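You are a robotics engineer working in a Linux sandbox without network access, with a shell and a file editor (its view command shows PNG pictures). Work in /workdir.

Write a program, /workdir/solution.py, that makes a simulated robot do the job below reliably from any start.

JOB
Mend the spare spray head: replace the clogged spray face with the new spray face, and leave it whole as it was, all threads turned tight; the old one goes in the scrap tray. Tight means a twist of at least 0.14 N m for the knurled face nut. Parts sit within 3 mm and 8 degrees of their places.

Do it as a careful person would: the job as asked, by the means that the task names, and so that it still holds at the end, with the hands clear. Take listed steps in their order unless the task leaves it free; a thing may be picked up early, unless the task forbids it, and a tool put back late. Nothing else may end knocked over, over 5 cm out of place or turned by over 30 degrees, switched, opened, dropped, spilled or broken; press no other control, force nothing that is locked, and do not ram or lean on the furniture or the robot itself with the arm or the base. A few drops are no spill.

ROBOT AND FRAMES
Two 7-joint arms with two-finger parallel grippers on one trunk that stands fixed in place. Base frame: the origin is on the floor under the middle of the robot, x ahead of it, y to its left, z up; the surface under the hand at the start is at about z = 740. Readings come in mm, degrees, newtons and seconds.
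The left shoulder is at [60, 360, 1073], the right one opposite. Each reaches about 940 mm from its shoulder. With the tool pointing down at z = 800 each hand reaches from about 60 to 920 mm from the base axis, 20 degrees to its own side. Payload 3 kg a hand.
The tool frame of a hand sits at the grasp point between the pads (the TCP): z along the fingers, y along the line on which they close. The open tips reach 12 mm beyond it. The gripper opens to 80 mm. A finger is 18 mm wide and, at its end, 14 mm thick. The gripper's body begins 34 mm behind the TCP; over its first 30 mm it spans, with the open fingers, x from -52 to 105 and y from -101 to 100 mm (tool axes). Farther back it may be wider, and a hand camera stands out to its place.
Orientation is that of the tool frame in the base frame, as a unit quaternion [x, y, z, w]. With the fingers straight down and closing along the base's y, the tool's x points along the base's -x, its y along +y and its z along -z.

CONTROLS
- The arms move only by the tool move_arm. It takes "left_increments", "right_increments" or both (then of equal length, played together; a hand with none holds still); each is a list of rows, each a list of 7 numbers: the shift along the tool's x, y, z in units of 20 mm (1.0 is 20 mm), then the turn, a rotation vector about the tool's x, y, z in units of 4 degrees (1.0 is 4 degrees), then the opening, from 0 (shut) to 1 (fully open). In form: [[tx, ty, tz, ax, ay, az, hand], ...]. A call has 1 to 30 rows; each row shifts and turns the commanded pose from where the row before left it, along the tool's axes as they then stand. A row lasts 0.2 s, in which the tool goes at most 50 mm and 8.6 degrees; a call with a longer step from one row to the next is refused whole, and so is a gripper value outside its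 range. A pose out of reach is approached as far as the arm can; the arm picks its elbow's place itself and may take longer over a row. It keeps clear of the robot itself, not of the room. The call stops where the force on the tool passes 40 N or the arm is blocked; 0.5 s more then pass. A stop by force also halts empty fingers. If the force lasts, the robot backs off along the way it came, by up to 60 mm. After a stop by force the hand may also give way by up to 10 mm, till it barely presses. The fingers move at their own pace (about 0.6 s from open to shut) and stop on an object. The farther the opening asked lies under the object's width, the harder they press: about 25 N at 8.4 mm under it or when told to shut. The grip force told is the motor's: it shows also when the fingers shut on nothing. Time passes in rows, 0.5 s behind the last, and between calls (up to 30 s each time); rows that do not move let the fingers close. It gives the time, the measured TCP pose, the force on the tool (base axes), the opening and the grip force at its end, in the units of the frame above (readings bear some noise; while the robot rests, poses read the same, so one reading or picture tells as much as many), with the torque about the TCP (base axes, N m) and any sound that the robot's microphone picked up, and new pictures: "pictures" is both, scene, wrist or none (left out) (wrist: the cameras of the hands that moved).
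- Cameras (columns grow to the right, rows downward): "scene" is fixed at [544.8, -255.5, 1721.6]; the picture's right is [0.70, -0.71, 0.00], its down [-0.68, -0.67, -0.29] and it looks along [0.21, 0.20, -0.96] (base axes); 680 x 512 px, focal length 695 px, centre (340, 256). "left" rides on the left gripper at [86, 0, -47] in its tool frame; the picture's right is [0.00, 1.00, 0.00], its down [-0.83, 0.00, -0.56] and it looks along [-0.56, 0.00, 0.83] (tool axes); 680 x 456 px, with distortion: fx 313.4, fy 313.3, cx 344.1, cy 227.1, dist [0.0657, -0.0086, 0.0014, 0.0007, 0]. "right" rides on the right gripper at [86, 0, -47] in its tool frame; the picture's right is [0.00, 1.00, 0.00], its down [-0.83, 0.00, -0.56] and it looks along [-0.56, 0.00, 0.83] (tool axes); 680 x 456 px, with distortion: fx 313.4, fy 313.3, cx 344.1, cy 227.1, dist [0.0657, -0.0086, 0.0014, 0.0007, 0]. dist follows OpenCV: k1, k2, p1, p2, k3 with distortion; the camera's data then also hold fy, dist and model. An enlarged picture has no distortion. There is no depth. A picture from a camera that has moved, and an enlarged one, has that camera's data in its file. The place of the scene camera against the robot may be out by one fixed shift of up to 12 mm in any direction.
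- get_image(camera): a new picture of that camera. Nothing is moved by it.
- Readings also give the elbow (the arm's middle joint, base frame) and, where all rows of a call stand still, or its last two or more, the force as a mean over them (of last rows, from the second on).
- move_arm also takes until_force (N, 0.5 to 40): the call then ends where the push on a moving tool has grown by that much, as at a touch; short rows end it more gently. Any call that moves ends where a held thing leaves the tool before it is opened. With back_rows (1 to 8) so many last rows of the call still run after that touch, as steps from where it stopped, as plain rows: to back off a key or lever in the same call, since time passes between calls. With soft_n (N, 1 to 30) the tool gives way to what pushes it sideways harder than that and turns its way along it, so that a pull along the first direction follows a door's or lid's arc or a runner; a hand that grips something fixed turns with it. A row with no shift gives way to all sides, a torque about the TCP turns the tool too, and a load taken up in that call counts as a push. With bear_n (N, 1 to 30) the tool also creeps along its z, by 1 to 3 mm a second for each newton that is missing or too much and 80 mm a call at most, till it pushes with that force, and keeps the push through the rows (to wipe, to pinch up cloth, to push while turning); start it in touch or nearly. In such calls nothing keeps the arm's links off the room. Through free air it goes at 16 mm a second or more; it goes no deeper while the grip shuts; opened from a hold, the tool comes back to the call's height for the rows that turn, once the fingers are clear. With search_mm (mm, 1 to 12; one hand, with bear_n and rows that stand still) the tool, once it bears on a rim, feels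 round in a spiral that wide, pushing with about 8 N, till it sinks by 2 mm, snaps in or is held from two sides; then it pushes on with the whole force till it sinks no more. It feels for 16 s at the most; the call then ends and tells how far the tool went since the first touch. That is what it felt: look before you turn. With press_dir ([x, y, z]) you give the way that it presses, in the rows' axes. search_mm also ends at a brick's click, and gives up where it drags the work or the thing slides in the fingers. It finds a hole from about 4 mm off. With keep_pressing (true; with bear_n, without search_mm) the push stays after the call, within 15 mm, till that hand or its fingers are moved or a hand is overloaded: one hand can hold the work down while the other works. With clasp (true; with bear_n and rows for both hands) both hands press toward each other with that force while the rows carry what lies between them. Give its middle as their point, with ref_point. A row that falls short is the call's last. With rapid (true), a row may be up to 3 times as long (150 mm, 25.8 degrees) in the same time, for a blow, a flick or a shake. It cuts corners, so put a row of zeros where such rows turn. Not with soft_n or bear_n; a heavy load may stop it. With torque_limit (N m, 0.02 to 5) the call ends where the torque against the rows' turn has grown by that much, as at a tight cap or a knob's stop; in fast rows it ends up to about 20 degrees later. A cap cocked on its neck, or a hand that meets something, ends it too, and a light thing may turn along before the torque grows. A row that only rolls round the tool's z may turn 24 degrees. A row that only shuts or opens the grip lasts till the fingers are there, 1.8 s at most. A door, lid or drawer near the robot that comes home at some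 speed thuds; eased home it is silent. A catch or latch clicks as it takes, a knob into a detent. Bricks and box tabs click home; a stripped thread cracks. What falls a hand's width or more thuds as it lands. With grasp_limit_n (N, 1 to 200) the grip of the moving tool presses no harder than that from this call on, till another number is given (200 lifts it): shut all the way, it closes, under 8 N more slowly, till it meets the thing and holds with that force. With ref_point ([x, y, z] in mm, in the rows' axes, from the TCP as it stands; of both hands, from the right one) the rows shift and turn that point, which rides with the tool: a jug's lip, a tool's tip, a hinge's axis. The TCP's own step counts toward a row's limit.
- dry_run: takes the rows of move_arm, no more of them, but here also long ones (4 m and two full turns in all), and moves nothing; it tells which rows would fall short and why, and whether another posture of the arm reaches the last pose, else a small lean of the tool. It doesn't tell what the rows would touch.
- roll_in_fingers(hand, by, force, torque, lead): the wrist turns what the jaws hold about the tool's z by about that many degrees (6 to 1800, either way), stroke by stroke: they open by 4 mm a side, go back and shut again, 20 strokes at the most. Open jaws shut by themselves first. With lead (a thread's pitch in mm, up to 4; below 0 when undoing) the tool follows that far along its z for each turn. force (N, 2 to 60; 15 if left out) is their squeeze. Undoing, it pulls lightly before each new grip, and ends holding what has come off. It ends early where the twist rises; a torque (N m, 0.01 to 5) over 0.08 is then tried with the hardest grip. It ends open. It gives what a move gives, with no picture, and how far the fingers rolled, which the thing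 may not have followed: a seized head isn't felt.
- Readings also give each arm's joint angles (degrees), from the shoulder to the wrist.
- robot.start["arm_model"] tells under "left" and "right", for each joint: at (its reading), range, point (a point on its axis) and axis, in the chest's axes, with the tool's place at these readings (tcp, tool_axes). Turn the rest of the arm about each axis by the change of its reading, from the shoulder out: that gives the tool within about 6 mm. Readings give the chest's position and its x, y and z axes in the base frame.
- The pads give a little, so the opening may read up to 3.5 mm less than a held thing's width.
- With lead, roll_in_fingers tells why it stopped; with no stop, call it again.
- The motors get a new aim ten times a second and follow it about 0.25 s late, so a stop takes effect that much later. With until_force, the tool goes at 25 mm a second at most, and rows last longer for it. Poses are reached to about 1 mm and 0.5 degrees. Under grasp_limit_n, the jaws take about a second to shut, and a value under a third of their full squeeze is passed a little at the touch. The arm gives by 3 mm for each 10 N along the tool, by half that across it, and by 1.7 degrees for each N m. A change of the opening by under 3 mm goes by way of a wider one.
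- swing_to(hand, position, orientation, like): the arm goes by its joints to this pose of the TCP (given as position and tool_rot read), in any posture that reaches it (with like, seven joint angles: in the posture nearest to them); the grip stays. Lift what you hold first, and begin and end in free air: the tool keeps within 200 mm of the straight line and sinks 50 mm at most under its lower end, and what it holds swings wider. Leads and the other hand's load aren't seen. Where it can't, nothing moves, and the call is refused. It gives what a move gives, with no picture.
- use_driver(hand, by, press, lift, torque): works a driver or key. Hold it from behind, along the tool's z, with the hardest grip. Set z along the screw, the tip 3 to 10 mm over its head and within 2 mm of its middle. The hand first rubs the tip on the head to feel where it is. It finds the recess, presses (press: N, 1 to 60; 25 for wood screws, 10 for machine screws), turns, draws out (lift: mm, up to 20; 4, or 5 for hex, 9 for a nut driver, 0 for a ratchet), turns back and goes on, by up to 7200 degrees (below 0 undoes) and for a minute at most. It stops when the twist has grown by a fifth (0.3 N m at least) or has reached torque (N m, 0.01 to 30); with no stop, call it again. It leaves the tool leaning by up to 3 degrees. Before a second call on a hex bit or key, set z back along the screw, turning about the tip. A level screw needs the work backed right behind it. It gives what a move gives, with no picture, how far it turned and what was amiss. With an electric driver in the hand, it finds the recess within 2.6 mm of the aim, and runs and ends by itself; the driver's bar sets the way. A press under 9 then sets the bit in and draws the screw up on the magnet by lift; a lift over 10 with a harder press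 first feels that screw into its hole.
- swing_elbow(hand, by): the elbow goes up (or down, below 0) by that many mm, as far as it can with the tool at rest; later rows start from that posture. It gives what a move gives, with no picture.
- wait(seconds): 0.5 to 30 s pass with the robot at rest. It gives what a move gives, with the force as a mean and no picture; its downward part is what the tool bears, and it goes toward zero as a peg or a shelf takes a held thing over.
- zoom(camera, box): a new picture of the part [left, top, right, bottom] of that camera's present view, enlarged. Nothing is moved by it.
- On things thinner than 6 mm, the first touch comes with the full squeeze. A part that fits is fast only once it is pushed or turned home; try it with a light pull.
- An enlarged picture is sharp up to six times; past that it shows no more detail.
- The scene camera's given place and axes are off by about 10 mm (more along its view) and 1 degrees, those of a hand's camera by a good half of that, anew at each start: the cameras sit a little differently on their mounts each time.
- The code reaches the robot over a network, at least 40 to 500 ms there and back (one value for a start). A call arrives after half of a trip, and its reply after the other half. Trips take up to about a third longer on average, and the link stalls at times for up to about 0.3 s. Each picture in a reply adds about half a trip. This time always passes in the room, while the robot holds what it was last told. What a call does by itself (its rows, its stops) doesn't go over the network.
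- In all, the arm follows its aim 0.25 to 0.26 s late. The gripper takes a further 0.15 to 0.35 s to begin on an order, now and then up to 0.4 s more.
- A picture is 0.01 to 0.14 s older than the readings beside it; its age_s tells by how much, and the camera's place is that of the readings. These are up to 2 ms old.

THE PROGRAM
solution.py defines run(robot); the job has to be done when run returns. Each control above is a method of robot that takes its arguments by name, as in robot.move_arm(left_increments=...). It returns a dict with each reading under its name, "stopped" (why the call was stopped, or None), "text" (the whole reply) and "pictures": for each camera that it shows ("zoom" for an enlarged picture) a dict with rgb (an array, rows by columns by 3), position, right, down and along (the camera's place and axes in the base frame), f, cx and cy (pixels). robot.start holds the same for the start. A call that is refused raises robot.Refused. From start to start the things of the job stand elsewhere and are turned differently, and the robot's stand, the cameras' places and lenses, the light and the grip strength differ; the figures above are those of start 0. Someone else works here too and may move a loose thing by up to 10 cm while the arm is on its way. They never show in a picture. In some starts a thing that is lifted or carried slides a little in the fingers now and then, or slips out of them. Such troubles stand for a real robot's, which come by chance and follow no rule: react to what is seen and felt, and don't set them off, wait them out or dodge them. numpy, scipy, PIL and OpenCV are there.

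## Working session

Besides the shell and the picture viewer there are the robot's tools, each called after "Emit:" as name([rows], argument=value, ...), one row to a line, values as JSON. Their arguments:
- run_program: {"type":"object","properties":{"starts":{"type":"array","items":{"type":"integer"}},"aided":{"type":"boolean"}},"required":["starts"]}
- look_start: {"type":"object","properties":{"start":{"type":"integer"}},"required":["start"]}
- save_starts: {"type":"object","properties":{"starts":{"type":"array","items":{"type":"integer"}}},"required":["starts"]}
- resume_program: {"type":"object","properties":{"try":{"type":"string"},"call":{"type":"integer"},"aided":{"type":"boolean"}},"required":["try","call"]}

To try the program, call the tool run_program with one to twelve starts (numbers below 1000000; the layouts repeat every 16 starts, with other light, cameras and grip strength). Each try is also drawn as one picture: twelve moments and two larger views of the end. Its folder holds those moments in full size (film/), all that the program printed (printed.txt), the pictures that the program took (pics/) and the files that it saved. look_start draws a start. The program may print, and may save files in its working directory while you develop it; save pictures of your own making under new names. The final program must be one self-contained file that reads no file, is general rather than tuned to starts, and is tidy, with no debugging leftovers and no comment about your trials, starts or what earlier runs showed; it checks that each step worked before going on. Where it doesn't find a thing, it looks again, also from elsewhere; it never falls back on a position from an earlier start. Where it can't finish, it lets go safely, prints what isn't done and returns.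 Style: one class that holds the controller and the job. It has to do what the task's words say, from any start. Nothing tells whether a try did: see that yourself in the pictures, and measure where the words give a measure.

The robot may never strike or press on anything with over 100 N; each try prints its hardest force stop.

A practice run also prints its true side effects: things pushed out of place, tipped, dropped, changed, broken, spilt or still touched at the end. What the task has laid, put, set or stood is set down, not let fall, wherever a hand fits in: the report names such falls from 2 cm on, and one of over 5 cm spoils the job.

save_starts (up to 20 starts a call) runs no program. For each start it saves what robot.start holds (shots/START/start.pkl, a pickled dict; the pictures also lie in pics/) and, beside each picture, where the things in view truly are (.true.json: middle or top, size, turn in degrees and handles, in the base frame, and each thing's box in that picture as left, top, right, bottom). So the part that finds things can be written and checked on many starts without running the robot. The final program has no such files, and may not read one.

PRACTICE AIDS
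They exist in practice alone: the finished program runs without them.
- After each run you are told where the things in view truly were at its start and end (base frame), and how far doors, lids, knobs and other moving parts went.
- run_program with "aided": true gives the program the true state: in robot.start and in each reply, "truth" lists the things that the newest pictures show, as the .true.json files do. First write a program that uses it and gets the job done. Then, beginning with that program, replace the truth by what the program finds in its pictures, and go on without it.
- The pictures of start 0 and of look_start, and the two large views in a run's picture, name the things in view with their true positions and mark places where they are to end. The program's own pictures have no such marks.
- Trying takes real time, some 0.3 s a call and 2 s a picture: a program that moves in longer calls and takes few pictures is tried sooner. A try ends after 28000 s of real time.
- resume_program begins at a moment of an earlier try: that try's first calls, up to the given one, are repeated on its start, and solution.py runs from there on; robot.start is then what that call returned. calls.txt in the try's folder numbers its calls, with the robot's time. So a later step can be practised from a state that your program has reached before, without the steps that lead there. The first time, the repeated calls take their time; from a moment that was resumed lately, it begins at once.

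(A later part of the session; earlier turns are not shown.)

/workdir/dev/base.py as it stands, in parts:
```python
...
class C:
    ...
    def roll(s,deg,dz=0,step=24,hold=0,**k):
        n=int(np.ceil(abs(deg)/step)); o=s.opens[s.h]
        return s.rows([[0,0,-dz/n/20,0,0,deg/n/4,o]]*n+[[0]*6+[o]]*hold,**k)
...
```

View /workdir/runs/006_start1/film.png

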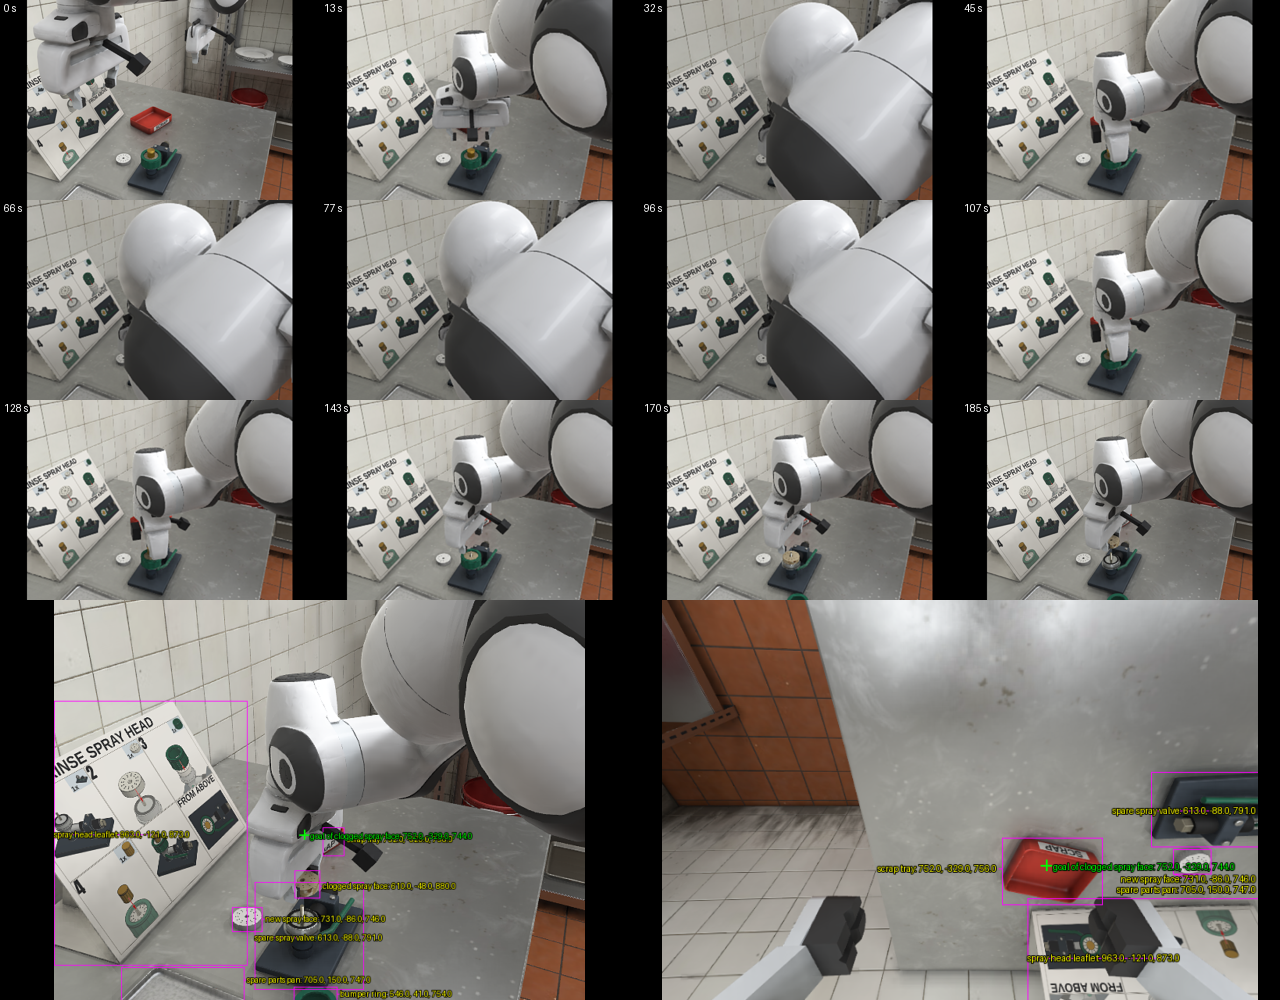

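```bash
cd /workdir; cat > dev/geo.py <<'EOF'
import pickle,numpy as np,cv2,sys
from scipy.spatial.transform import Rotation as Rot
from scipy.optimize import least_squares
from PIL import Image
def load(n,d='runs/006_start1'):
    D=pickle.load(open(f'{d}/{n}.pkl','rb')); p=D['pic']
    M=np.array([p['right'],p['down'],p['along']]).T; u,_,vt=np.linalg.svd(M)
    return dict(rgb=p['rgb'],o=np.array(p['position']),M=u@vt,f=p['f'],c=np.array([p['cx'],p['cy']]),p=D['p'],R=Rot.from_quat(D['q']))
def cam(v,cal):
    return v['o']+v['M']@cal[:3], v['M']@Rot.from_rotvec(cal[3:6],degrees=True).as_matrix(), v['f']*(1+cal[6]/100)
def proj(v,P,cal):
    o,M,f=cam(v,cal); q=(P-o)@M; return v['c']+f*q[...,:2]/q[...,2:]
def back(v,uv,z,cal):
    o,M,f=cam(v,cal); d=np.c_[(uv-v['c'])/f,np.ones(len(uv))]@M.T; return o+d*((z-o[2])/d[:,2])[:,None]
def blobs(v,z,C,cal):
    g=cv2.cvtColor(v['rgb'],cv2.COLOR_RGB2GRAY).astype(np.float32); s=v['f']/np.linalg.norm(C-v['o'])
    k=int(4*s)|1; g=cv2.GaussianBlur(g,(0,0),1)
    cl=cv2.morphologyEx(g,cv2.MORPH_CLOSE,cv2.getStructuringElement(cv2.MORPH_ELLIPSE,(k,k))); b=(cl-g)/(cl+5)
    n,lab,st,ce=cv2.connectedComponentsWithStats((b>0.13).astype(np.uint8))
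    a=st[:,4]/s**2; ok=(a>2)&(a<5.5)&(st[:,2]<3*s)&(st[:,3]<3*s)
    uv=ce[ok]; P=back(v,uv,z,cal); r=np.linalg.norm(P[:,:2]-C[:2],axis=1)
    return uv[r<26],P[r<26]
if __name__=='__main__':
    from itertools import product
    cal=np.zeros(7); V=[load(f'cal{i}') for i in range(8)]+[load('head_nonut'),load('head_face')]; C=np.array([610,-49,830.])
    def model(r1,r2,ph): 
        a=np.radians(ph+30*np.arange(12)); return np.concatenate([np.c_[r*np.cos(a),r*np.sin(a),0*a] for r in (r1,r2)])
    obs=[]
    for v in V:
        uv,P=blobs(v,830,C,cal); best=(0,)
        for ph in range(0,30,2):
            m=model(13.5,17.5,ph)
            for c in (P[:,None]-m[None]).reshape(-1,3):
                if np.linalg.norm(c-C)>12: continue
                d=np.linalg.norm(P[:,None]-(m+c)[None],axis=2); sc=np.exp(-d.min(1)**2/1.0).sum()
                if sc>best[0]: best=(sc,ph,c,d)
        sc,ph,c,d=best; ok=d.min(1)<1.3; print(len(uv),ok.sum(),ph,c.round(1)); obs.append((uv[ok],d.argmin(1)[ok],ph))
    def res(x):
        out=[]
        for v,(uv,idx,ph) in zip(V,obs):
            k=30*round((ph-x[10])/30)
            out.append((proj(v,model(x[11],x[12],x[10]+k)[idx]+x[7:10],x[:7])-uv).ravel()*np.linalg.norm(C-v['o'])/v['f'])
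        return np.concatenate(out)
    s=least_squares(res,np.r_[cal,C,obs[0][2],13.5,17.5],loss='soft_l1',f_scale=0.1); print(s.x.round(2),np.std(s.fun),np.median(abs(s.fun)))
    print((np.sqrt(np.diag(np.linalg.inv(s.jac.T@s.jac)))*np.std(s.fun)).round(2))
    np.save('dev/cal1.npy',s.x)
    for v in V[:3]: print(v['R'].inv().apply(v['o']-v['p']).round(2), (v['R'].as_matrix().T@v['M']).round(4).tolist())
EOF
python3 dev/geo.py
```

```text
17 17 4 [603.3 -46.  830. ]
16 16 4 [603.7 -46.  830. ]
16 16 4 [604.6 -53.1 830. ]
14 14 4 [609.2 -41.7 830. ]
16 16 4 [616.3 -45.2 830. ]
16 16 4 [616.3 -45.4 830. ]
13 13 4 [609.9 -42.7 830. ]
17 17 4 [602.  -46.1 830. ]
24 24 4 [604.1 -46.1 830. ]
24 24 4 [603.9 -45.6 830. ]
[-2.4800e+00  5.6000e+00  5.0600e+00  2.0000e-01 -8.0000e-02  1.3000e-01
  2.3000e-01  6.1009e+02 -4.8680e+01  8.2992e+02  3.9500e+00  1.3590e+01
  1.7640e+01] 0.11966621769459994 0.056826319427704
[0.09 0.4  0.62 0.09 0.03 0.04 0.48 0.02 0.02 0.33 0.06 0.05 0.06]
[ 86.2    0.17 -47.  ] [[-0.0023, -0.8274, -0.5616], [1.0, -0.0008, -0.003], [0.002, -0.5616, 0.8274]]
[ 85.7   0.  -47.4] [[-0.0006, -0.8271, -0.5621], [1.0, -0.0003, -0.0006], [0.0003, -0.5621, 0.8271]]
[ 86.07   0.31 -47.53] [[-0.0034, -0.8269, -0.5623], [1.0, -0.0024, -0.0024], [0.0006, -0.5623, 0.8269]]
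```

```bash
cd /workdir; cat > dev/ov.py <<'EOF'
import sys; sys.path.insert(0,'dev')
from geo import *
x=np.load('dev/cal1.npy'); cal=x[:7]; H=np.r_[x[7:9],0]
def circ(im,v,c,r,col,k=2):
    a=np.linspace(0,2*np.pi,90); P=c+np.c_[r*np.cos(a),r*np.sin(a),0*a]
    for u in proj(v,P,cal): cv2.circle(im,tuple(int(t) for t in (u+.5)*k),1,col,-1)
def big(v): return cv2.resize(v['rgb'],None,fx=2,fy=2,interpolation=cv2.INTER_CUBIC)
v=load('cal1'); a=big(v)
for z,r,col in [(834,29.5,(255,0,0)),(834,21,(255,0,0)),(806,29,(255,255,0)),(851,10,(0,0,255)),(830,10.5,(0,0,255))]: circ(a,v,H+[0,0,z],r,col)
v=load('bare'); b=big(v)
for z,r,col in [(818,23,(255,0,0)),(818,18,(255,0,0)),(842,2.5,(255,0,0)),(806,27,(255,255,0))]: circ(b,v,H+[0,0,z],r,col)
Image.fromarray(np.vstack([a[:850,200:1200],b[:700,200:1200]])).save('/tmp/a.png')
# valve seen from above, at several heights
import json
D='runs/006_start1'
v=load('ring_held'); yaw=np.radians(-86); ex=np.array([np.cos(yaw),np.sin(yaw),0]); ey=np.array([-np.sin(yaw),np.cos(yaw),0])
a=big(v)
def box(im,x0,x1,y0,y1,z,col):
    P=np.array([H+ex*p+ey*q+[0,0,z] for p,q in [(x0,y0),(x1,y0),(x1,y1),(x0,y1)]])
    cv2.polylines(im,[((proj(v,P,cal)+.5)*2).astype(np.int32)],True,col,1)
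box(a,-50,130,-55,55,752,(255,0,0)); box(a,58,82,-27,27,806,(255,255,0))
Image.fromarray(a).save('/tmp/b.png')
EOF
python3 dev/ov.py
```

```text
(no output)
```

View /tmp/a.png

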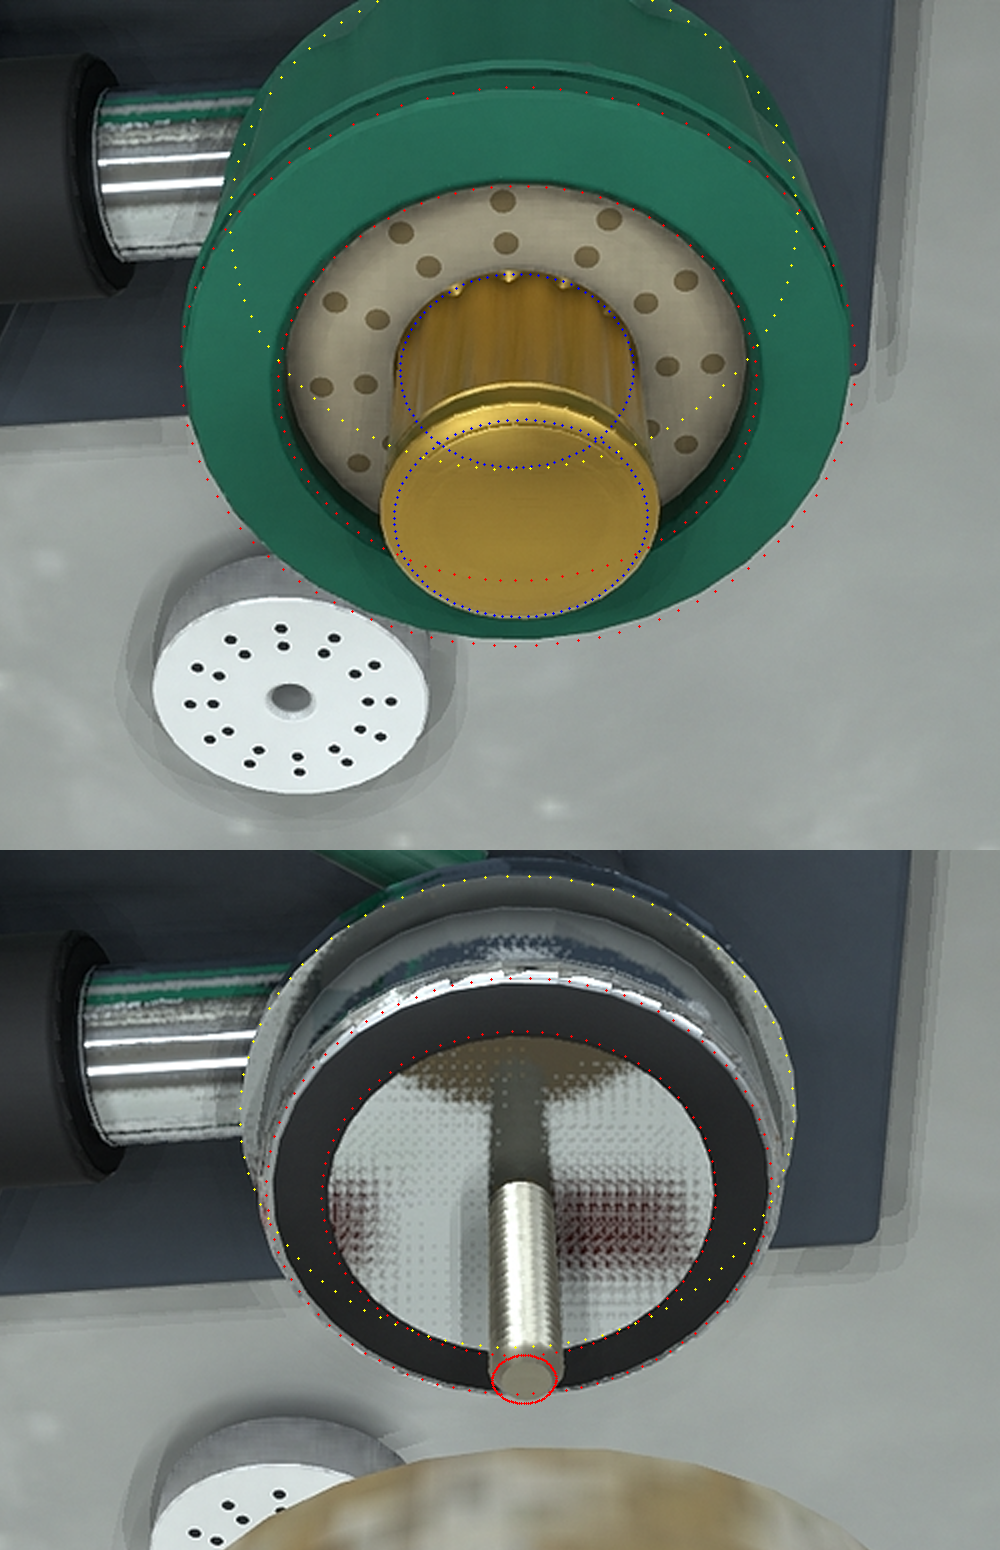

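View /tmp/b.png

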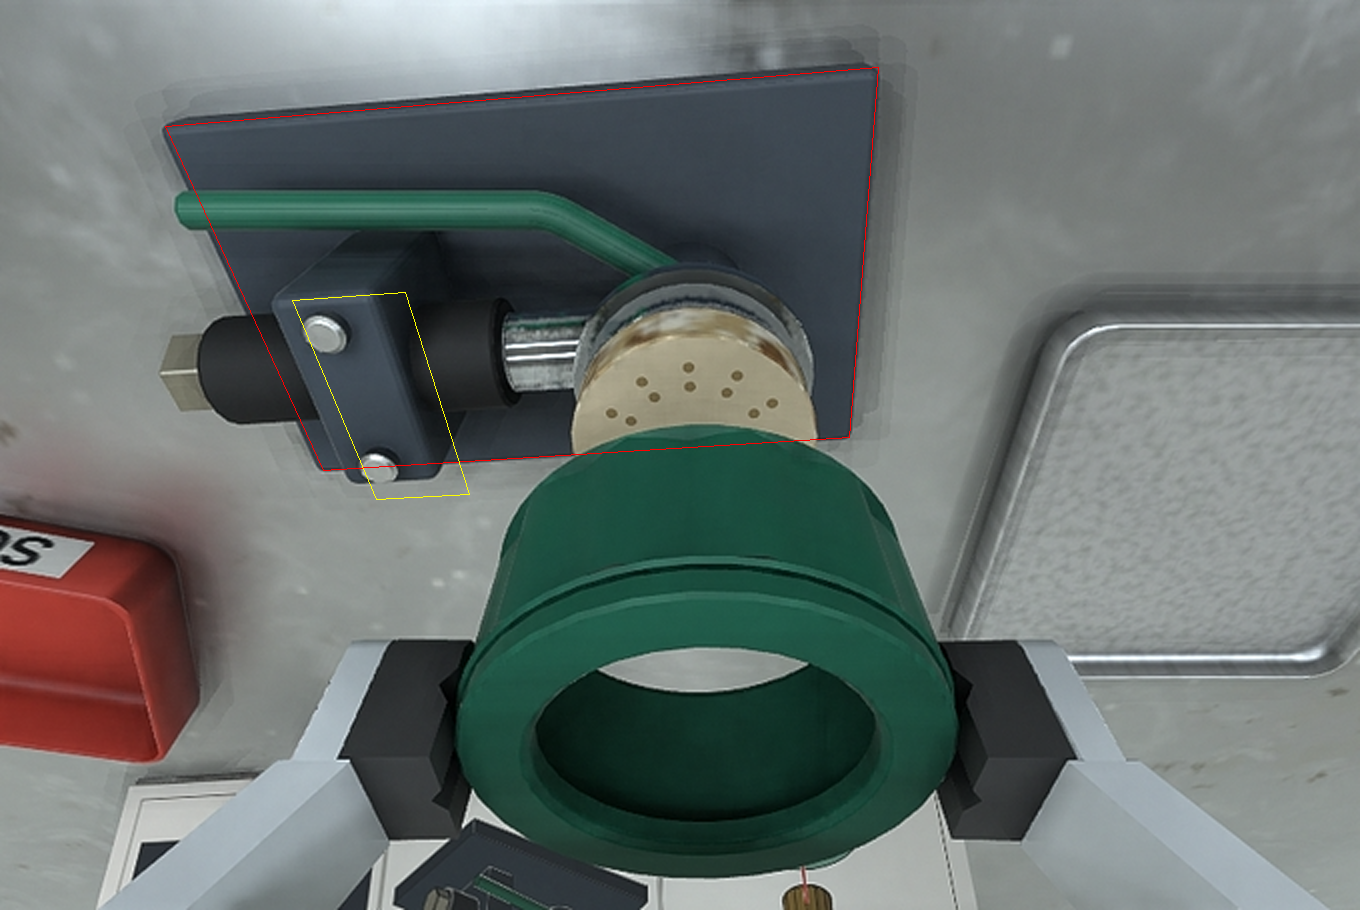

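```bash
cd /workdir; cat > dev/ortho.py <<'EOF'
import pickle,numpy as np,cv2
from PIL import Image
def view(s,h):
    p=pickle.load(open(f'shots/{s}/start.pkl','rb'))['pictures'][h]
    K=np.array([[p['f'],0,p['cx']],[0,p['fy'],p['cy']],[0,0,1]])
    return dict(rgb=cv2.undistort(p['rgb'],K,p['dist']),o=p['position'],M=np.array([p['right'],p['down'],p['along']]).T,f=p['f'],c=np.array([p['cx'],p['cy']]))
def ortho(v,z=740):
    X,Y=np.meshgrid(np.arange(1150,250,-2.),np.arange(650,-550,-2.),indexing='ij')
    q=(np.dstack([X,Y,0*X+z])-v['o'])@v['M']; uv=(v['c']+v['f']*q[...,:2]/q[...,2:]).astype(np.float32)
    return cv2.remap(v['rgb'],uv[...,0],uv[...,1],cv2.INTER_LINEAR)
if __name__=='__main__':
    ims=[]
    for s in (0,5,10,12,15,9):
        ims.append(np.hstack([ortho(view(s,'left')),ortho(view(s,'right'))]))
    im=np.vstack([np.hstack(ims[i:i+2]) for i in (0,2,4)])
    Image.fromarray(im).resize((1600,900),Image.LANCZOS).save('/tmp/a.png')
EOF
python3 dev/ortho.py
```

```text
(no output)
```

View /tmp/a.png

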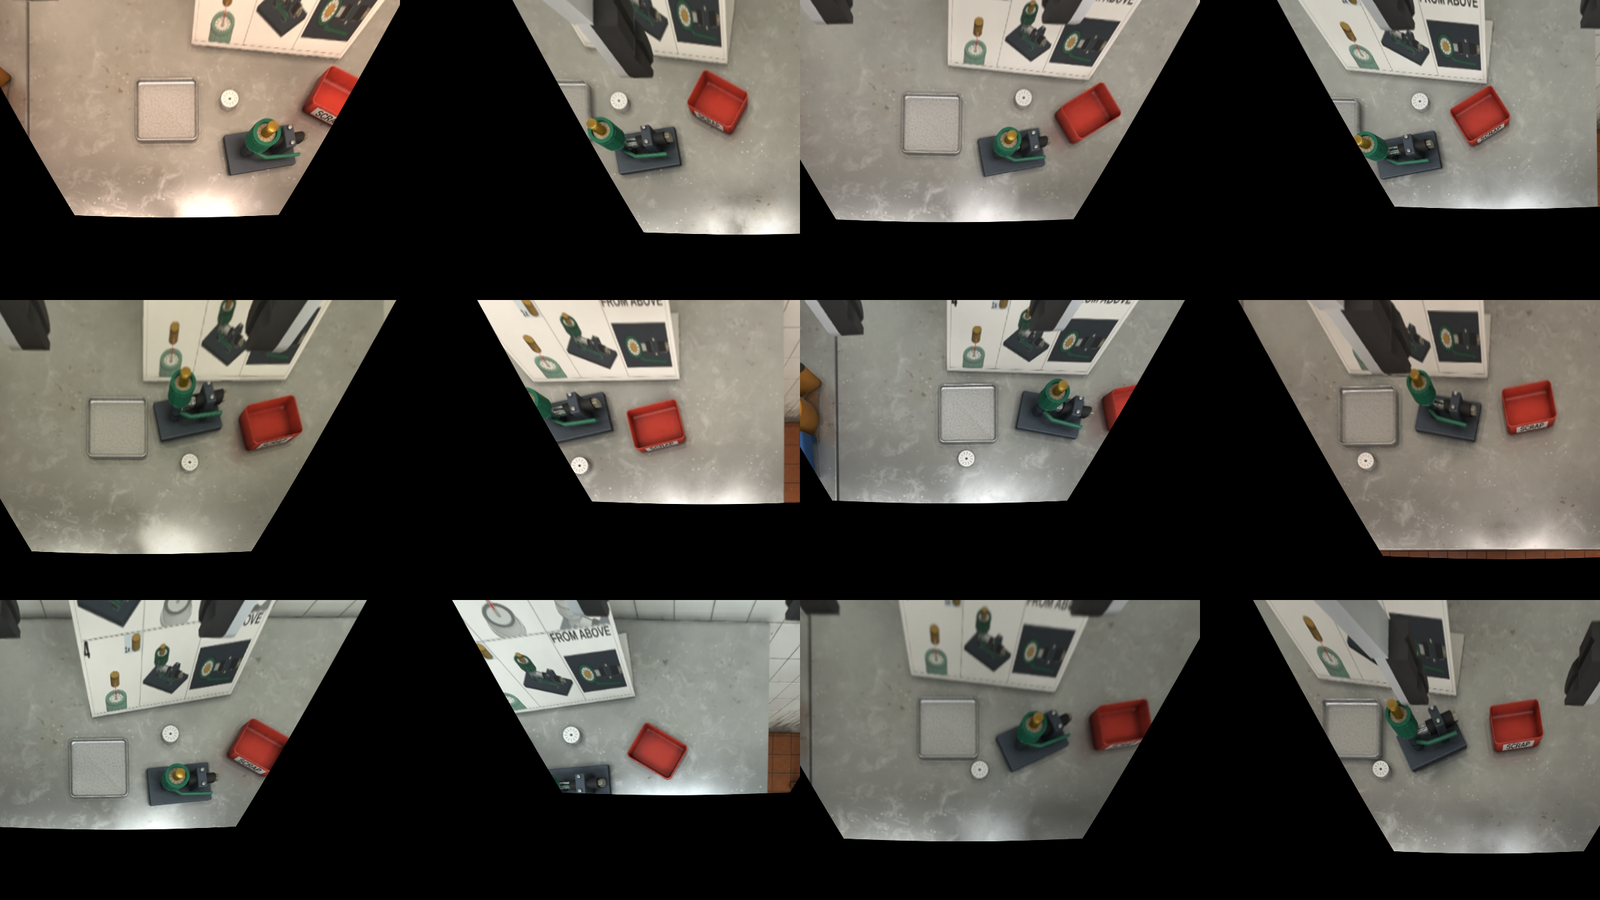

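```bash
mkdir -p /workdir/src; cd /workdir; cat > src/a_head.py <<'EOF'
"""Mend the spare spray head.

The nut and the bumper ring come off and are parked on the table, the clogged face goes in the scrap
tray, the new face goes on the stud, the ring is pushed home and the nut is turned tight.
Lengths are in mm and angles in degrees, in the base frame unless the tool frame is named.
"""
from itertools import product
from types import SimpleNamespace as Record

import cv2
import numpy as np
from numpy.linalg import norm
from scipy.optimize import least_squares
from scipy.spatial.transform import Rotation

UP = np.array([0.0, 0.0, 1.0])
DOWN = Rotation.from_quat([0, 1, 0, 0])
HANDS = ("left", "right")
SIDE = {"left": 1, "right": -1}

# The robot.
TABLE_Z = 740.0
SHOULDER = np.array([60.0, 360.0, 1073.0])
WRIST_REACH, WRIST_BACK, WRIST_ASIDE = 708.0, 207.0, 88.0
WRIST_MIDDLE, WRIST_SPAN = -45.0, 150.0
CAMERA_AT = np.array([86.0, 0.0, -47.0])
CAMERA_AXES = np.array([[0, 1, 0], [-0.827, 0, -0.562], [-0.562, 0, 0.827]]).T
FINGER_TIP = 12.4

# The work. Heights on the head count from the top of a seated spray face.
FACE_TOP_Z = TABLE_Z + 90
STUD_TOP, GASKET = 12.0, -12.0
PITCH, THREAD = 1.0, 6.0
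TIGHT = 0.22
HEAD_ON_PLATE = 40.0
PLATE, TRAY, PAN, LEAFLET_WIDTH = (180, 110), (140, 110), (170, 170), 420
HOLES = np.array([[r * np.cos(a), r * np.sin(a), 0]
                  for r in (13.6, 17.6) for a in np.radians(np.arange(0, 360, 30))])

# The map of the table top: its middle, its cells to a side, and their width.
MAP_MIDDLE, MAP_CELLS, MAP_STEP = np.array([700.0, 0.0]), 600, 2.0


class SprayHeadRepair:
    """The controller and the job. A step that fails for good raises RuntimeError."""

    def __init__(self, robot):
        self.robot = robot
        self.state = robot.start
        self.lens = dict(robot.start["pictures"])
        self.grey = {hand: np.median(self.lens[hand]["rgb"].reshape(-1, 3), axis=0) for hand in HANDS}
        self.mount = {hand: np.zeros(6) for hand in HANDS}
        self.calibrated = set()
        self.hand = "left"
        self.opening = {hand: 80.0 for hand in HANDS}
        self.load = None
        self.head = self.valve = self.tray = self.pan = self.leaflet = self.rough = None
        self.nut = self.new_part("knurled face nut", "brass", 10.5, 7.5,
                                 [(-10.5, 10.7), (5, 10.8), (9.3, 11), (10.5, 10)])
        self.ring = self.new_part("bumper ring", "green", -10, 4,
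                                  [(-14, 29.2), (-12, 29.8), (13, 29.9), (14, 29)])
        self.old = self.new_part("clogged spray face", "tan", -6, 7.5, [(-6, 24), (6, 24)])
        self.new = self.new_part("new spray face", "white", -6, 7.5, [(-6, 24), (6, 24)])
        self.parts = [self.nut, self.ring, self.old, self.new]
        self.new.on_head = False

    @staticmethod
    def new_part(name, tint, seat, grip, profile):
        """A round part. seat: its middle's height on the head; grip: the TCP's height over its middle;
        profile: (height, radius) pairs from its middle."""
        profile = np.array(profile, float)
        return Record(name=name, tint=tint, seat=seat, grip=grip, profile=profile, on_head=True,
                      half=profile[-1, 0], radius=round(profile[:, 1].max()), at=None, axis=UP)

    # ------------------------------------------------------------------ geometry

    @staticmethod
    def heading(angle):
        return np.array([np.cos(np.radians(angle)), np.sin(np.radians(angle)), 0.0])

    @staticmethod
    def spin(angle):
        return Rotation.from_euler("z", angle, degrees=True)

    @staticmethod
    def angle_between(a, b):
        return np.degrees(np.arctan2(norm(np.cross(a, b)), np.dot(a, b)))

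    def turn_onto(self, a, b):
        """The least rotation that takes direction a to direction b."""
        axis = np.cross(a, b)
        axis = axis / norm(axis) if norm(axis) > 1e-9 else np.array([1.0, 0.0, 0.0])
        return Rotation.from_rotvec(axis * self.angle_between(a, b), degrees=True)

    def circles(self, profile, at, axis, count=48):
        """Points on the circles of a profile that is set at a place along an axis."""
        a = np.linspace(0, 2 * np.pi, count, endpoint=False)
        local = np.concatenate([np.c_[r * np.cos(a), r * np.sin(a), np.full(count, z)] for z, r in profile])
        return at + self.turn_onto(UP, axis).apply(local)

EOF
cat > src/b_vision.py <<'EOF'
    # ------------------------------------------------------------------ pictures

    def as_view(self, picture, hand):
        """A picture without distortion, balanced so that the table is grey, with its camera's given pose."""
        rgb = picture["rgb"]
        if "dist" in picture:
            matrix = np.array([[picture["f"], 0, picture["cx"]], [0, picture["f"], picture["cy"]], [0, 0, 1]])
            rgb = cv2.undistort(rgb, matrix, np.array(picture["dist"]))
        axes = np.array([picture["right"], picture["down"], picture["along"]]).T
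        return Record(rgb=(rgb * (140 / self.grey[hand])).astype(np.float32), hand=hand, f=picture["f"],
                      origin=np.array(picture["position"]), axes=Rotation.from_matrix(axes).as_matrix(),
                      middle=np.array([picture["cx"], picture["cy"]]))

    def camera(self, view):
        """The camera's place and axes, corrected for the way it sits on its mount."""
        mount = self.mount[view.hand]
        return (view.origin + view.axes @ mount[:3],
                view.axes @ Rotation.from_rotvec(mount[3:], degrees=True).as_matrix())

    def project(self, view, points):
        origin, axes = self.camera(view)
        local = (points - origin) @ axes
        return view.middle + view.f * local[..., :2] / np.maximum(local[..., 2:], 1)

    def on_level(self, view, pixels, z):
        """Where the rays through these pixels meet the level plane at height z."""
        origin, axes = self.camera(view)
        rays = np.c_[(pixels - view.middle) / view.f, np.ones(len(pixels))] @ axes.T
        return origin + rays * ((z - origin[2]) / rays[:, 2])[:, None]

    def scale(self, view, point):
        """Pixels to the mm at a point."""
        origin, axes = self.camera(view)
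        return view.f / max((point - origin) @ axes[:, 2], 30)

    def top_view(self, view, image, z, middle=MAP_MIDDLE, cells=MAP_CELLS, step=MAP_STEP):
        """The image laid on the level plane at z (rows along x, columns along y), and where it is seen."""
        line = (np.arange(cells) - cells // 2) * step
        x, y = np.meshgrid(middle[0] + line, middle[1] + line, indexing="ij")
        pixels = self.project(view, np.dstack([x, y, np.full_like(x, z)])).astype(np.float32)
        seen = np.all((pixels > 2) & (pixels < np.array(image.shape[1::-1]) - 3), axis=2)
        image = cv2.GaussianBlur(image, (0, 0), 0.4 * max(1, step * self.scale(view, np.r_[middle[:2], z])))
        flat = cv2.remap(image, pixels[..., 0], pixels[..., 1], cv2.INTER_LINEAR, borderMode=cv2.BORDER_REPLICATE)
        return flat, seen

    @staticmethod
    def map_places():
        line = (np.arange(MAP_CELLS) - MAP_CELLS // 2) * MAP_STEP
        return np.dstack(np.meshgrid(MAP_MIDDLE[0] + line, MAP_MIDDLE[1] + line, indexing="ij"))

    @staticmethod
    def tint(view, name):
        """How much each pixel shows a colour; from 0.5 on it counts as that colour."""
        r, g, b = cv2.split(cv2.GaussianBlur(view.rgb, (0, 0), 0.8))
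        warm = (r - b) / (r + b + 25)
        amount = {
            "green": lambda: np.minimum((g - r) / (g + r + 20) / 0.36, (g - b) / (g + b + 20) * 12 + 0.5),
            "brass": lambda: np.minimum(warm / 0.6, np.minimum(g / (r + 5) - 0.05, 1.75 - g / (r + 5))),
            "red": lambda: (r - g) / (r + g + 25) / 0.7,
            "tan": lambda: warm / 0.16 * (warm < 0.3) * (g > 0.7 * r),
            "white": lambda: np.log((r + g + b + 15) / 435) / 1.2 + 0.3,
            "dark": lambda: (125 - (r + g + b) / 3) / 70 * (r < 1.5 * g),
        }[name]()
        return np.clip(amount, 0, 1).astype(np.float32)

    @staticmethod
    def brightness(view):
        return np.log(view.rgb.mean(axis=2) + 10)

    @staticmethod
    def kernel(shape, reach, yaw=0.0, step=MAP_STEP):
        """A filter from shape(u, v), with u along the yaw and v across it."""
        line = np.arange(-int(reach / step), int(reach / step) + 1) * step
        x, y = np.meshgrid(line, line, indexing="ij")
        c, s = np.cos(np.radians(yaw)), np.sin(np.radians(yaw))
        return shape(c * x + s * y, c * y - s * x).astype(np.float32)

    @staticmethod
    def mean_under(image, kernel):
        return cv2.filter2D(image, -1, kernel / kernel.sum(), borderType=cv2.BORDER_CONSTANT)

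    # ------------------------------------------------------------------ finding things roughly

    def merged(self, views, feature, z):
        """The mean of a feature over several views, on the map."""
        flats = [self.top_view(view, feature(view), z) for view in views]
        count = sum(seen for _, seen in flats)
        return (sum(flat * seen for flat, seen in flats) / np.maximum(count, 1)).astype(np.float32)

    def before_leaflet(self):
        """The part of the map on the robot's side of the leaflet's lower edge."""
        if self.leaflet is None:
            return np.ones((MAP_CELLS, MAP_CELLS), bool)
        offset = self.map_places() - self.leaflet.at[:2]
        behind, aside = offset @ self.heading(self.leaflet.yaw)[:2], offset @ self.heading(self.leaflet.yaw + 90)[:2]
        return (behind < -4) | (abs(aside) > LEAFLET_WIDTH / 2 + 30 + behind)

    def best_rectangle(self, image, size, inner, outer, least):
        """The rectangle whose inner band has most of a feature and whose outer band has least.
        A band is a range of distances from the outline, below 0 inside it."""
        image = image * self.before_leaflet()
        best = None
        for yaw in range(0, 90 if size[0] == size[1] else 180, 3):
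            edge = self.kernel(lambda u, v: np.maximum(abs(u) - size[0] / 2, abs(v) - size[1] / 2),
                               np.hypot(*size) / 2 + 25, yaw)
            bands = [((edge >= low) & (edge < high)).astype(np.float32) for low, high in (inner, outer)]
            score = cv2.filter2D(image, -1, bands[0] / bands[0].sum() - bands[1] / bands[1].sum(),
                                 borderType=cv2.BORDER_CONSTANT)
            cell = np.unravel_index(score.argmax(), score.shape)
            if score[cell] > (best.score if best else least):
                best = Record(score=score[cell], yaw=yaw, at=np.r_[self.map_places()[cell], TABLE_Z])
        return best

    def find_tray(self, views):
        red = self.merged(views, lambda view: self.tint(view, "red"), TABLE_Z + 20)
        return self.best_rectangle(red, TRAY, (-60, 0), (4, 20), 0.5)

    def find_plate(self, views):
        def dark(view):
            return np.maximum(self.tint(view, "dark"), self.tint(view, "green"))
        return self.best_rectangle(self.merged(views, dark, TABLE_Z + 10), PLATE, (-16, 0), (0, 16), 0.3)

    def edges(self, view, z):
        """Sharp changes of brightness on the map."""
        flat, seen = self.top_view(view, self.brightness(view), z)
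        slope = np.hypot(cv2.Sobel(flat, -1, 1, 0), cv2.Sobel(flat, -1, 0, 1)) / 8
        return np.minimum(slope / 0.06, 1), seen

    def find_pan(self, views):
        found = [self.best_rectangle(np.multiply(*self.edges(view, TABLE_Z + 12)), PAN, (-6, 2), (-40, -20), 0.45)
                 for view in views]
        return max(filter(None, found), key=lambda pan: pan.score, default=None)

    def find_leaflet(self, views):
        """The leaflet's lower edge: the nearest long step from table to paper. Its yaw points behind it."""
        flats = [self.top_view(view, self.brightness(view), TABLE_Z) for view in views]
        found = []
        for flat, seen in flats:
            step = np.clip((np.roll(flat, -2, axis=0) - np.roll(flat, 2, axis=0)) / 0.15, -1, 1) * seen
            paper = cv2.dilate(flat, np.ones((9, 1), np.uint8))
            step *= np.roll(paper, -5, axis=0) - np.roll(paper, 6, axis=0) > 0.1
            for yaw in np.arange(-36, 37, 1.5):
                line = self.kernel(lambda u, v: (abs(u) < 2) & (abs(v) < LEAFLET_WIDTH / 2), LEAFLET_WIDTH / 2, yaw)
                score = self.mean_under(step, line) - self.map_places()[..., 0] / 1000
                cell = np.unravel_index(score.argmax(), score.shape)
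                at = np.r_[self.map_places()[cell], TABLE_Z]
                if score[cell] + at[0] / 1000 > 0.5:
                    found.append(Record(score=score[cell], yaw=yaw, at=at))
        return max(found, key=lambda edge: edge.score, default=None)

    def find_rough(self, views):
        """Where the map is not known to be plain table."""
        plain = np.zeros((MAP_CELLS, MAP_CELLS), bool)
        for view in views:
            edges, seen = self.edges(view, TABLE_Z)
            colour, _ = self.top_view(view, view.rgb, TABLE_Z)
            grey = np.ptp(colour, axis=2) < 0.22 * colour.max(axis=2)
            plain |= seen & grey & (colour.mean(axis=2) > 85) & (cv2.blur(edges, (5, 5)) < 0.5)
        return ~(plain & self.before_leaflet())

    def likely_places(self, part, views, count=4):
        """Places on the table where something has the part's colour and size, the likeliest first."""
        z = TABLE_Z + (2 * part.half if part.tint in ("white", "tan") else part.half)
        radius = np.hypot(part.radius, part.half / 2)
        distance = self.kernel(np.hypot, radius + 12)
        around = self.kernel(lambda u, v: np.arctan2(u, v), radius + 12)
        score = np.full((MAP_CELLS, MAP_CELLS), -1, np.float32)
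        for view in views:
            flat, seen = self.top_view(view, self.tint(view, part.tint), z)
            contrasts = []
            for middle in np.arange(0, 2 * np.pi, np.pi / 3):
                sector = np.cos(around - middle) > 0.85
                inside = sector & (distance > 0.35 * radius) & (distance < radius - 2)
                outside = sector & (distance > radius + 2) & (distance < radius + 12)
                contrasts.append(self.mean_under(flat, inside.astype(np.float32))
                                 - self.mean_under(flat, outside.astype(np.float32)))
            score = np.maximum(score, np.sort(contrasts, axis=0)[:3].mean(axis=0) * seen)
        score[~self.before_leaflet()] = -1
        places = []
        while len(places) < count and score.max() > 0.03:
            place = self.map_places()[np.unravel_index(score.argmax(), score.shape)]
            places.append(np.r_[place, TABLE_Z + part.half])
            score[norm(self.map_places() - place, axis=2) < 45] = -1
        return places

    # ------------------------------------------------------------------ measuring things finely

    def dark_dots(self, view, near):
        """The middles of the dark dots that are as large as a face's holes would be at a place."""
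        scale = self.scale(view, near)
        grey = cv2.GaussianBlur(view.rgb.mean(axis=2), (0, 0), 0.2 * scale)
        size = int(3.6 * scale) | 1
        filled = cv2.morphologyEx(grey, cv2.MORPH_CLOSE, cv2.getStructuringElement(cv2.MORPH_ELLIPSE, (size, size)))
        depth = (filled - grey) / (filled + 10)
        deepest = cv2.dilate(depth, np.ones((size // 2 | 1,) * 2, np.uint8))
        _, _, stats, middles = cv2.connectedComponentsWithStats((depth > np.maximum(0.07, deepest / 2)).astype(np.uint8))
        area, box = stats[:, 4] / scale ** 2, stats[:, 2:4] / scale
        return middles[(area > 0.8) & (area < 6) & (box.max(axis=1) < 3.4) & (area > 0.5 * box.prod(axis=1))]

    @staticmethod
    def hole_places(pose):
        return pose[:3] + Rotation.from_rotvec(pose[3:]).apply(HOLES)

    def read_holes(self, view, near):
        """The pose of a face's top from its holes, which stand in pairs on twelve spokes; or None."""
        dots = self.dark_dots(view, near)
        flat = self.on_level(view, dots, near[2])
        gaps = norm(flat[:, None] - flat, axis=2)
        inner, outer = np.nonzero((gaps > 2.3) & (gaps < 5.6))
        hubs = flat[inner] - 3.4 * (flat[outer] - flat[inner])
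        scale, found = self.scale(view, near), []
        free = np.ones(len(hubs), bool)
        while free.sum() >= 4 and len(found) < 3:
            close = (norm(hubs[:, None] - hubs, axis=2) < 2.5) & free & free[:, None]
            pairs = close[close.sum(axis=1).argmax()]
            if pairs.sum() < 4:
                break
            free &= ~pairs
            hub = hubs[pairs].mean(axis=0)
            spokes = np.arctan2(*(flat[outer[pairs]] - hub)[:, 1::-1].T)
            phase = np.angle(np.exp(12j * spokes).sum()) / 12
            index = np.round((spokes - phase) / np.radians(30)).astype(int) % 12
            index, pixels = np.r_[index, index + 12], dots[np.r_[inner[pairs], outer[pairs]]]
            pose = np.r_[hub, 0, 0, phase]
            for _ in range(2):
                pose = least_squares(lambda x: (self.project(view, self.hole_places(x)[index]) - pixels).ravel() / scale,
                                     pose, loss="cauchy", f_scale=0.15, x_scale="jac").x
                misses = norm(self.project(view, self.hole_places(pose))[:, None] - dots, axis=2) / scale
                index = np.nonzero(misses.min(axis=1) < 0.35)[0]
                pixels = dots[misses.argmin(axis=1)[index]]
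                if len(index) < 10:
                    break
            else:
                found.append(Record(at=pose[:3], axis=Rotation.from_rotvec(pose[3:]).apply(UP), pose=pose,
                                    index=index, pixels=pixels, view=view))
                found[-1].tint = self.face_tint(found[-1])
        return min(found, key=lambda face: norm(face.at - near), default=None)

    def sample(self, view, image, points):
        pixels = self.project(view, points).astype(np.float32)[None]
        return cv2.remap(image, pixels[..., 0], pixels[..., 1], cv2.INTER_LINEAR, borderMode=cv2.BORDER_REPLICATE)[0]

    def face_tint(self, face):
        """A new face has black holes in white; a clogged one has pale holes in tan."""
        holes = self.hole_places(face.pose)[face.index]
        between = face.at + Rotation.from_rotvec(face.axis * np.radians(15)).apply(holes - face.at)
        grey = face.view.rgb.mean(axis=2)
        contrast = np.median(self.sample(face.view, grey, holes) / (self.sample(face.view, grey, between) + 1))
        return "white" if contrast < 0.45 else "tan"

    def read_gasket(self, view, near):
        """The bare head's place from its black gasket, as the top of a seated face; or None."""
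        step, cells = 0.25, 320
        flat, _ = self.top_view(view, view.rgb.mean(axis=2), near[2] + GASKET, near, cells, step)
        radius = self.kernel(np.hypot, 24, step=step)
        gasket = (radius > 17.6) & (radius < 22.4)
        beside = (radius > 15.5) & (radius < 23.8) & ~gasket
        weights = (gasket / gasket.sum() - beside / beside.sum()).astype(np.float32)
        score = cv2.filter2D(np.clip((115 - flat) / 45, 0, 1), -1, weights, borderType=cv2.BORDER_CONSTANT)
        cell = np.array(np.unravel_index(score.argmax(), score.shape))
        return near + np.r_[(cell - cells // 2) * step, 0] if score.max() > 0.45 else None

    def outline(self, view, part, at, axis):
        return cv2.convexHull(self.project(view, self.circles(part.profile, at, axis)).astype(np.float32))[:, 0]

    def border(self, view, part, near, within=None):
        """Points on the border of the patch of the part's colour that lies nearest to a place; or None."""
        scale = self.scale(view, near)
        mask = (self.tint(view, part.tint) > 0.5).astype(np.uint8)
        if within is not None:
            gate = cv2.fillConvexPoly(np.zeros_like(mask), np.round(self.outline(view, part, near, part.axis)).astype(np.int32), 1)
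            mask &= cv2.distanceTransform(1 - gate, cv2.DIST_L2, 3) < within * scale
        mask = cv2.morphologyEx(mask, cv2.MORPH_OPEN, np.ones((int(1.5 * scale) | 1,) * 2, np.uint8))
        patches = [patch[:, 0] for patch in cv2.findContours(mask, cv2.RETR_EXTERNAL, cv2.CHAIN_APPROX_NONE)[0]
                   if cv2.contourArea(patch) > 1.5 * part.radius * part.half * scale ** 2]
        if not patches:
            return None
        points = min(patches, key=lambda patch: norm(patch.mean(axis=0) - self.project(view, near)))
        points = points[np.all((points > 1) & (points < np.array(mask.shape[::-1]) - 2), axis=1)]
        return points[::max(1, len(points) // 120)].astype(float) if len(points) > 40 else None

    def outline_misses(self, view, border, part, at, axis):
        """How far, in mm, each point of a border lies outside the part's outline."""
        corners = self.outline(view, part, at, axis).astype(float)
        sides = np.roll(corners, -1, axis=0) - corners
        normals = sides[:, ::-1] * [1, -1] / norm(sides, axis=1)[:, None]
        return ((border @ normals.T - (corners * normals).sum(axis=1)).max(axis=1) + 0.5) / self.scale(view, at)

    def fit_outline(self, part, borders, at, axis, freedom):
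        """The pose whose outline fits the (view, border) pairs. freedom: how far its place (mm) and its
        axis (degrees) may be expected to differ from the given ones."""
        frame = self.turn_onto(UP, axis)

        def pose(x):
            return at + x[:3], (frame * Rotation.from_rotvec([x[3], x[4], 0], degrees=True)).apply(UP)

        def misses(x):
            return np.concatenate([self.outline_misses(view, border, part, *pose(x)) for view, border in borders])

        spread, x = np.repeat(freedom, [3, 2]), np.zeros(5)
        for blur in (2.0, 0.25):
            def residuals(x):
                miss = misses(x - 100) / blur
                return np.r_[np.sign(miss) * np.sqrt(np.log1p(miss ** 2)), 3 * (x - 100) / spread]
            x = least_squares(residuals, x + 100, diff_step=5e-4, max_nfev=25).x - 100
        place, direction = pose(x)
        return Record(at=place, axis=direction, fit=np.mean(abs(misses(x)) < 0.6))

EOF
cat > dev/tv.py <<'EOF'
import pickle,json,glob,sys,time,numpy as np
from types import SimpleNamespace as NS
exec(open('src/a_head.py').read()+open('src/b_vision.py').read())
def truth(s):
    T={}
    for f in glob.glob(f'shots/{s}/pics/*.true.json'):
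        for t in json.load(open(f))['things']: T[t['name']]=t
    return T
def job(s): return SprayHeadRepair(NS(start=pickle.load(open(f'shots/{s}/start.pkl','rb'))))
def f(r,t=None):
    if r is None: return 'None'
    s=f"{r.score:.2f} y{r.yaw:.0f}"
    return s+(f" d{(r.at[:2]-t['centre'][:2]).round()} dy{(r.yaw-t['yaw']+45)%90-45:.0f}" if t else f" {r.at[:2]}")
if __name__=='__main__':
  for s in range(16):
    J=job(s); T=truth(s); V=[J.as_view(J.lens[h],h) for h in HANDS]; t=time.process_time()
    J.leaflet=J.find_leaflet(V); t1=time.process_time()-t
    print(s,'leaf',f(J.leaflet),'tray',f(J.find_tray(V),T.get('scrap tray')),'plate',f(J.find_plate(V),T['spare spray valve']),'pan',f(J.find_pan(V),T.get('spare parts pan')),'new',[int(norm(p[:2]-T['new spray face']['centre'][:2])) for p in J.likely_places(J.new,V)],'t %.1f %.1f'%(t1,time.process_time()-t))
EOF
python3 dev/tv.py
```

```text
0 leaf 0.55 y0 [ 446. -376.] tray None plate None pan None new [490, 664, 441, 376] t 5.3 18.7
1 leaf 0.51 y0 [ 488. -392.] tray None plate 0.39 y45 d[493. 633.] dy41 pan 0.53 y0 d[-11.   6.] dy0 new [758, 215, 245, 276] t 5.5 18.2
2 leaf 0.59 y0 [414. 144.] tray None plate None pan None new [323, 569, 498, 367] t 3.6 13.7
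3 leaf 0.59 y0 [ 412. -258.] tray None plate None pan None new [359, 324, 353, 332] t 5.1 15.4
4 leaf 0.54 y0 [462. 282.] tray None plate None pan None new [434, 388, 565, 509] t 5.0 17.7
5 leaf 0.52 y0 [484. 156.] tray None plate None pan None new [403, 331, 433, 366] t 4.5 15.8
6 leaf 0.48 y0 [ 520. -262.] tray None plate None pan 0.50 y0 d[-7. -6.] dy0 new [220, 359, 263, 287] t 5.6 19.8
7 leaf 0.59 y0 [ 412. -164.] tray None plate None pan None new [350, 295, 352, 407] t 5.6 19.8
8 leaf 0.60 y0 [398. 152.] tray None plate None pan None new [470, 550, 423, 595] t 5.6 19.4
9 leaf 0.61 y0 [ 390. -234.] tray None plate None pan None new [246, 298, 438, 200] t 6.1 20.5
10 leaf 0.61 y0 [388. 212.] tray None plate None pan None new [435, 301, 358, 480] t 5.9 20.9
11 leaf 0.55 y0 [446. 264.] tray None plate None pan None new [442, 548, 494, 594] t 6.5 21.0
12 leaf 0.63 y0 [ 372. -276.] tray None plate None pan None new [200, 323, 119, 269] t 5.8 19.6
13 leaf 0.63 y0 [ 368. -342.] tray None plate None pan None new [233, 198, 370, 181] t 6.0 20.0
14 leaf 0.62 y0 [376. 214.] tray None plate None pan None new [637, 543, 507, 467] t 5.3 19.0
15 leaf 0.54 y0 [462. 248.] tray None plate None pan None new [333, 395, 509, 437] t 5.5 18.6
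```

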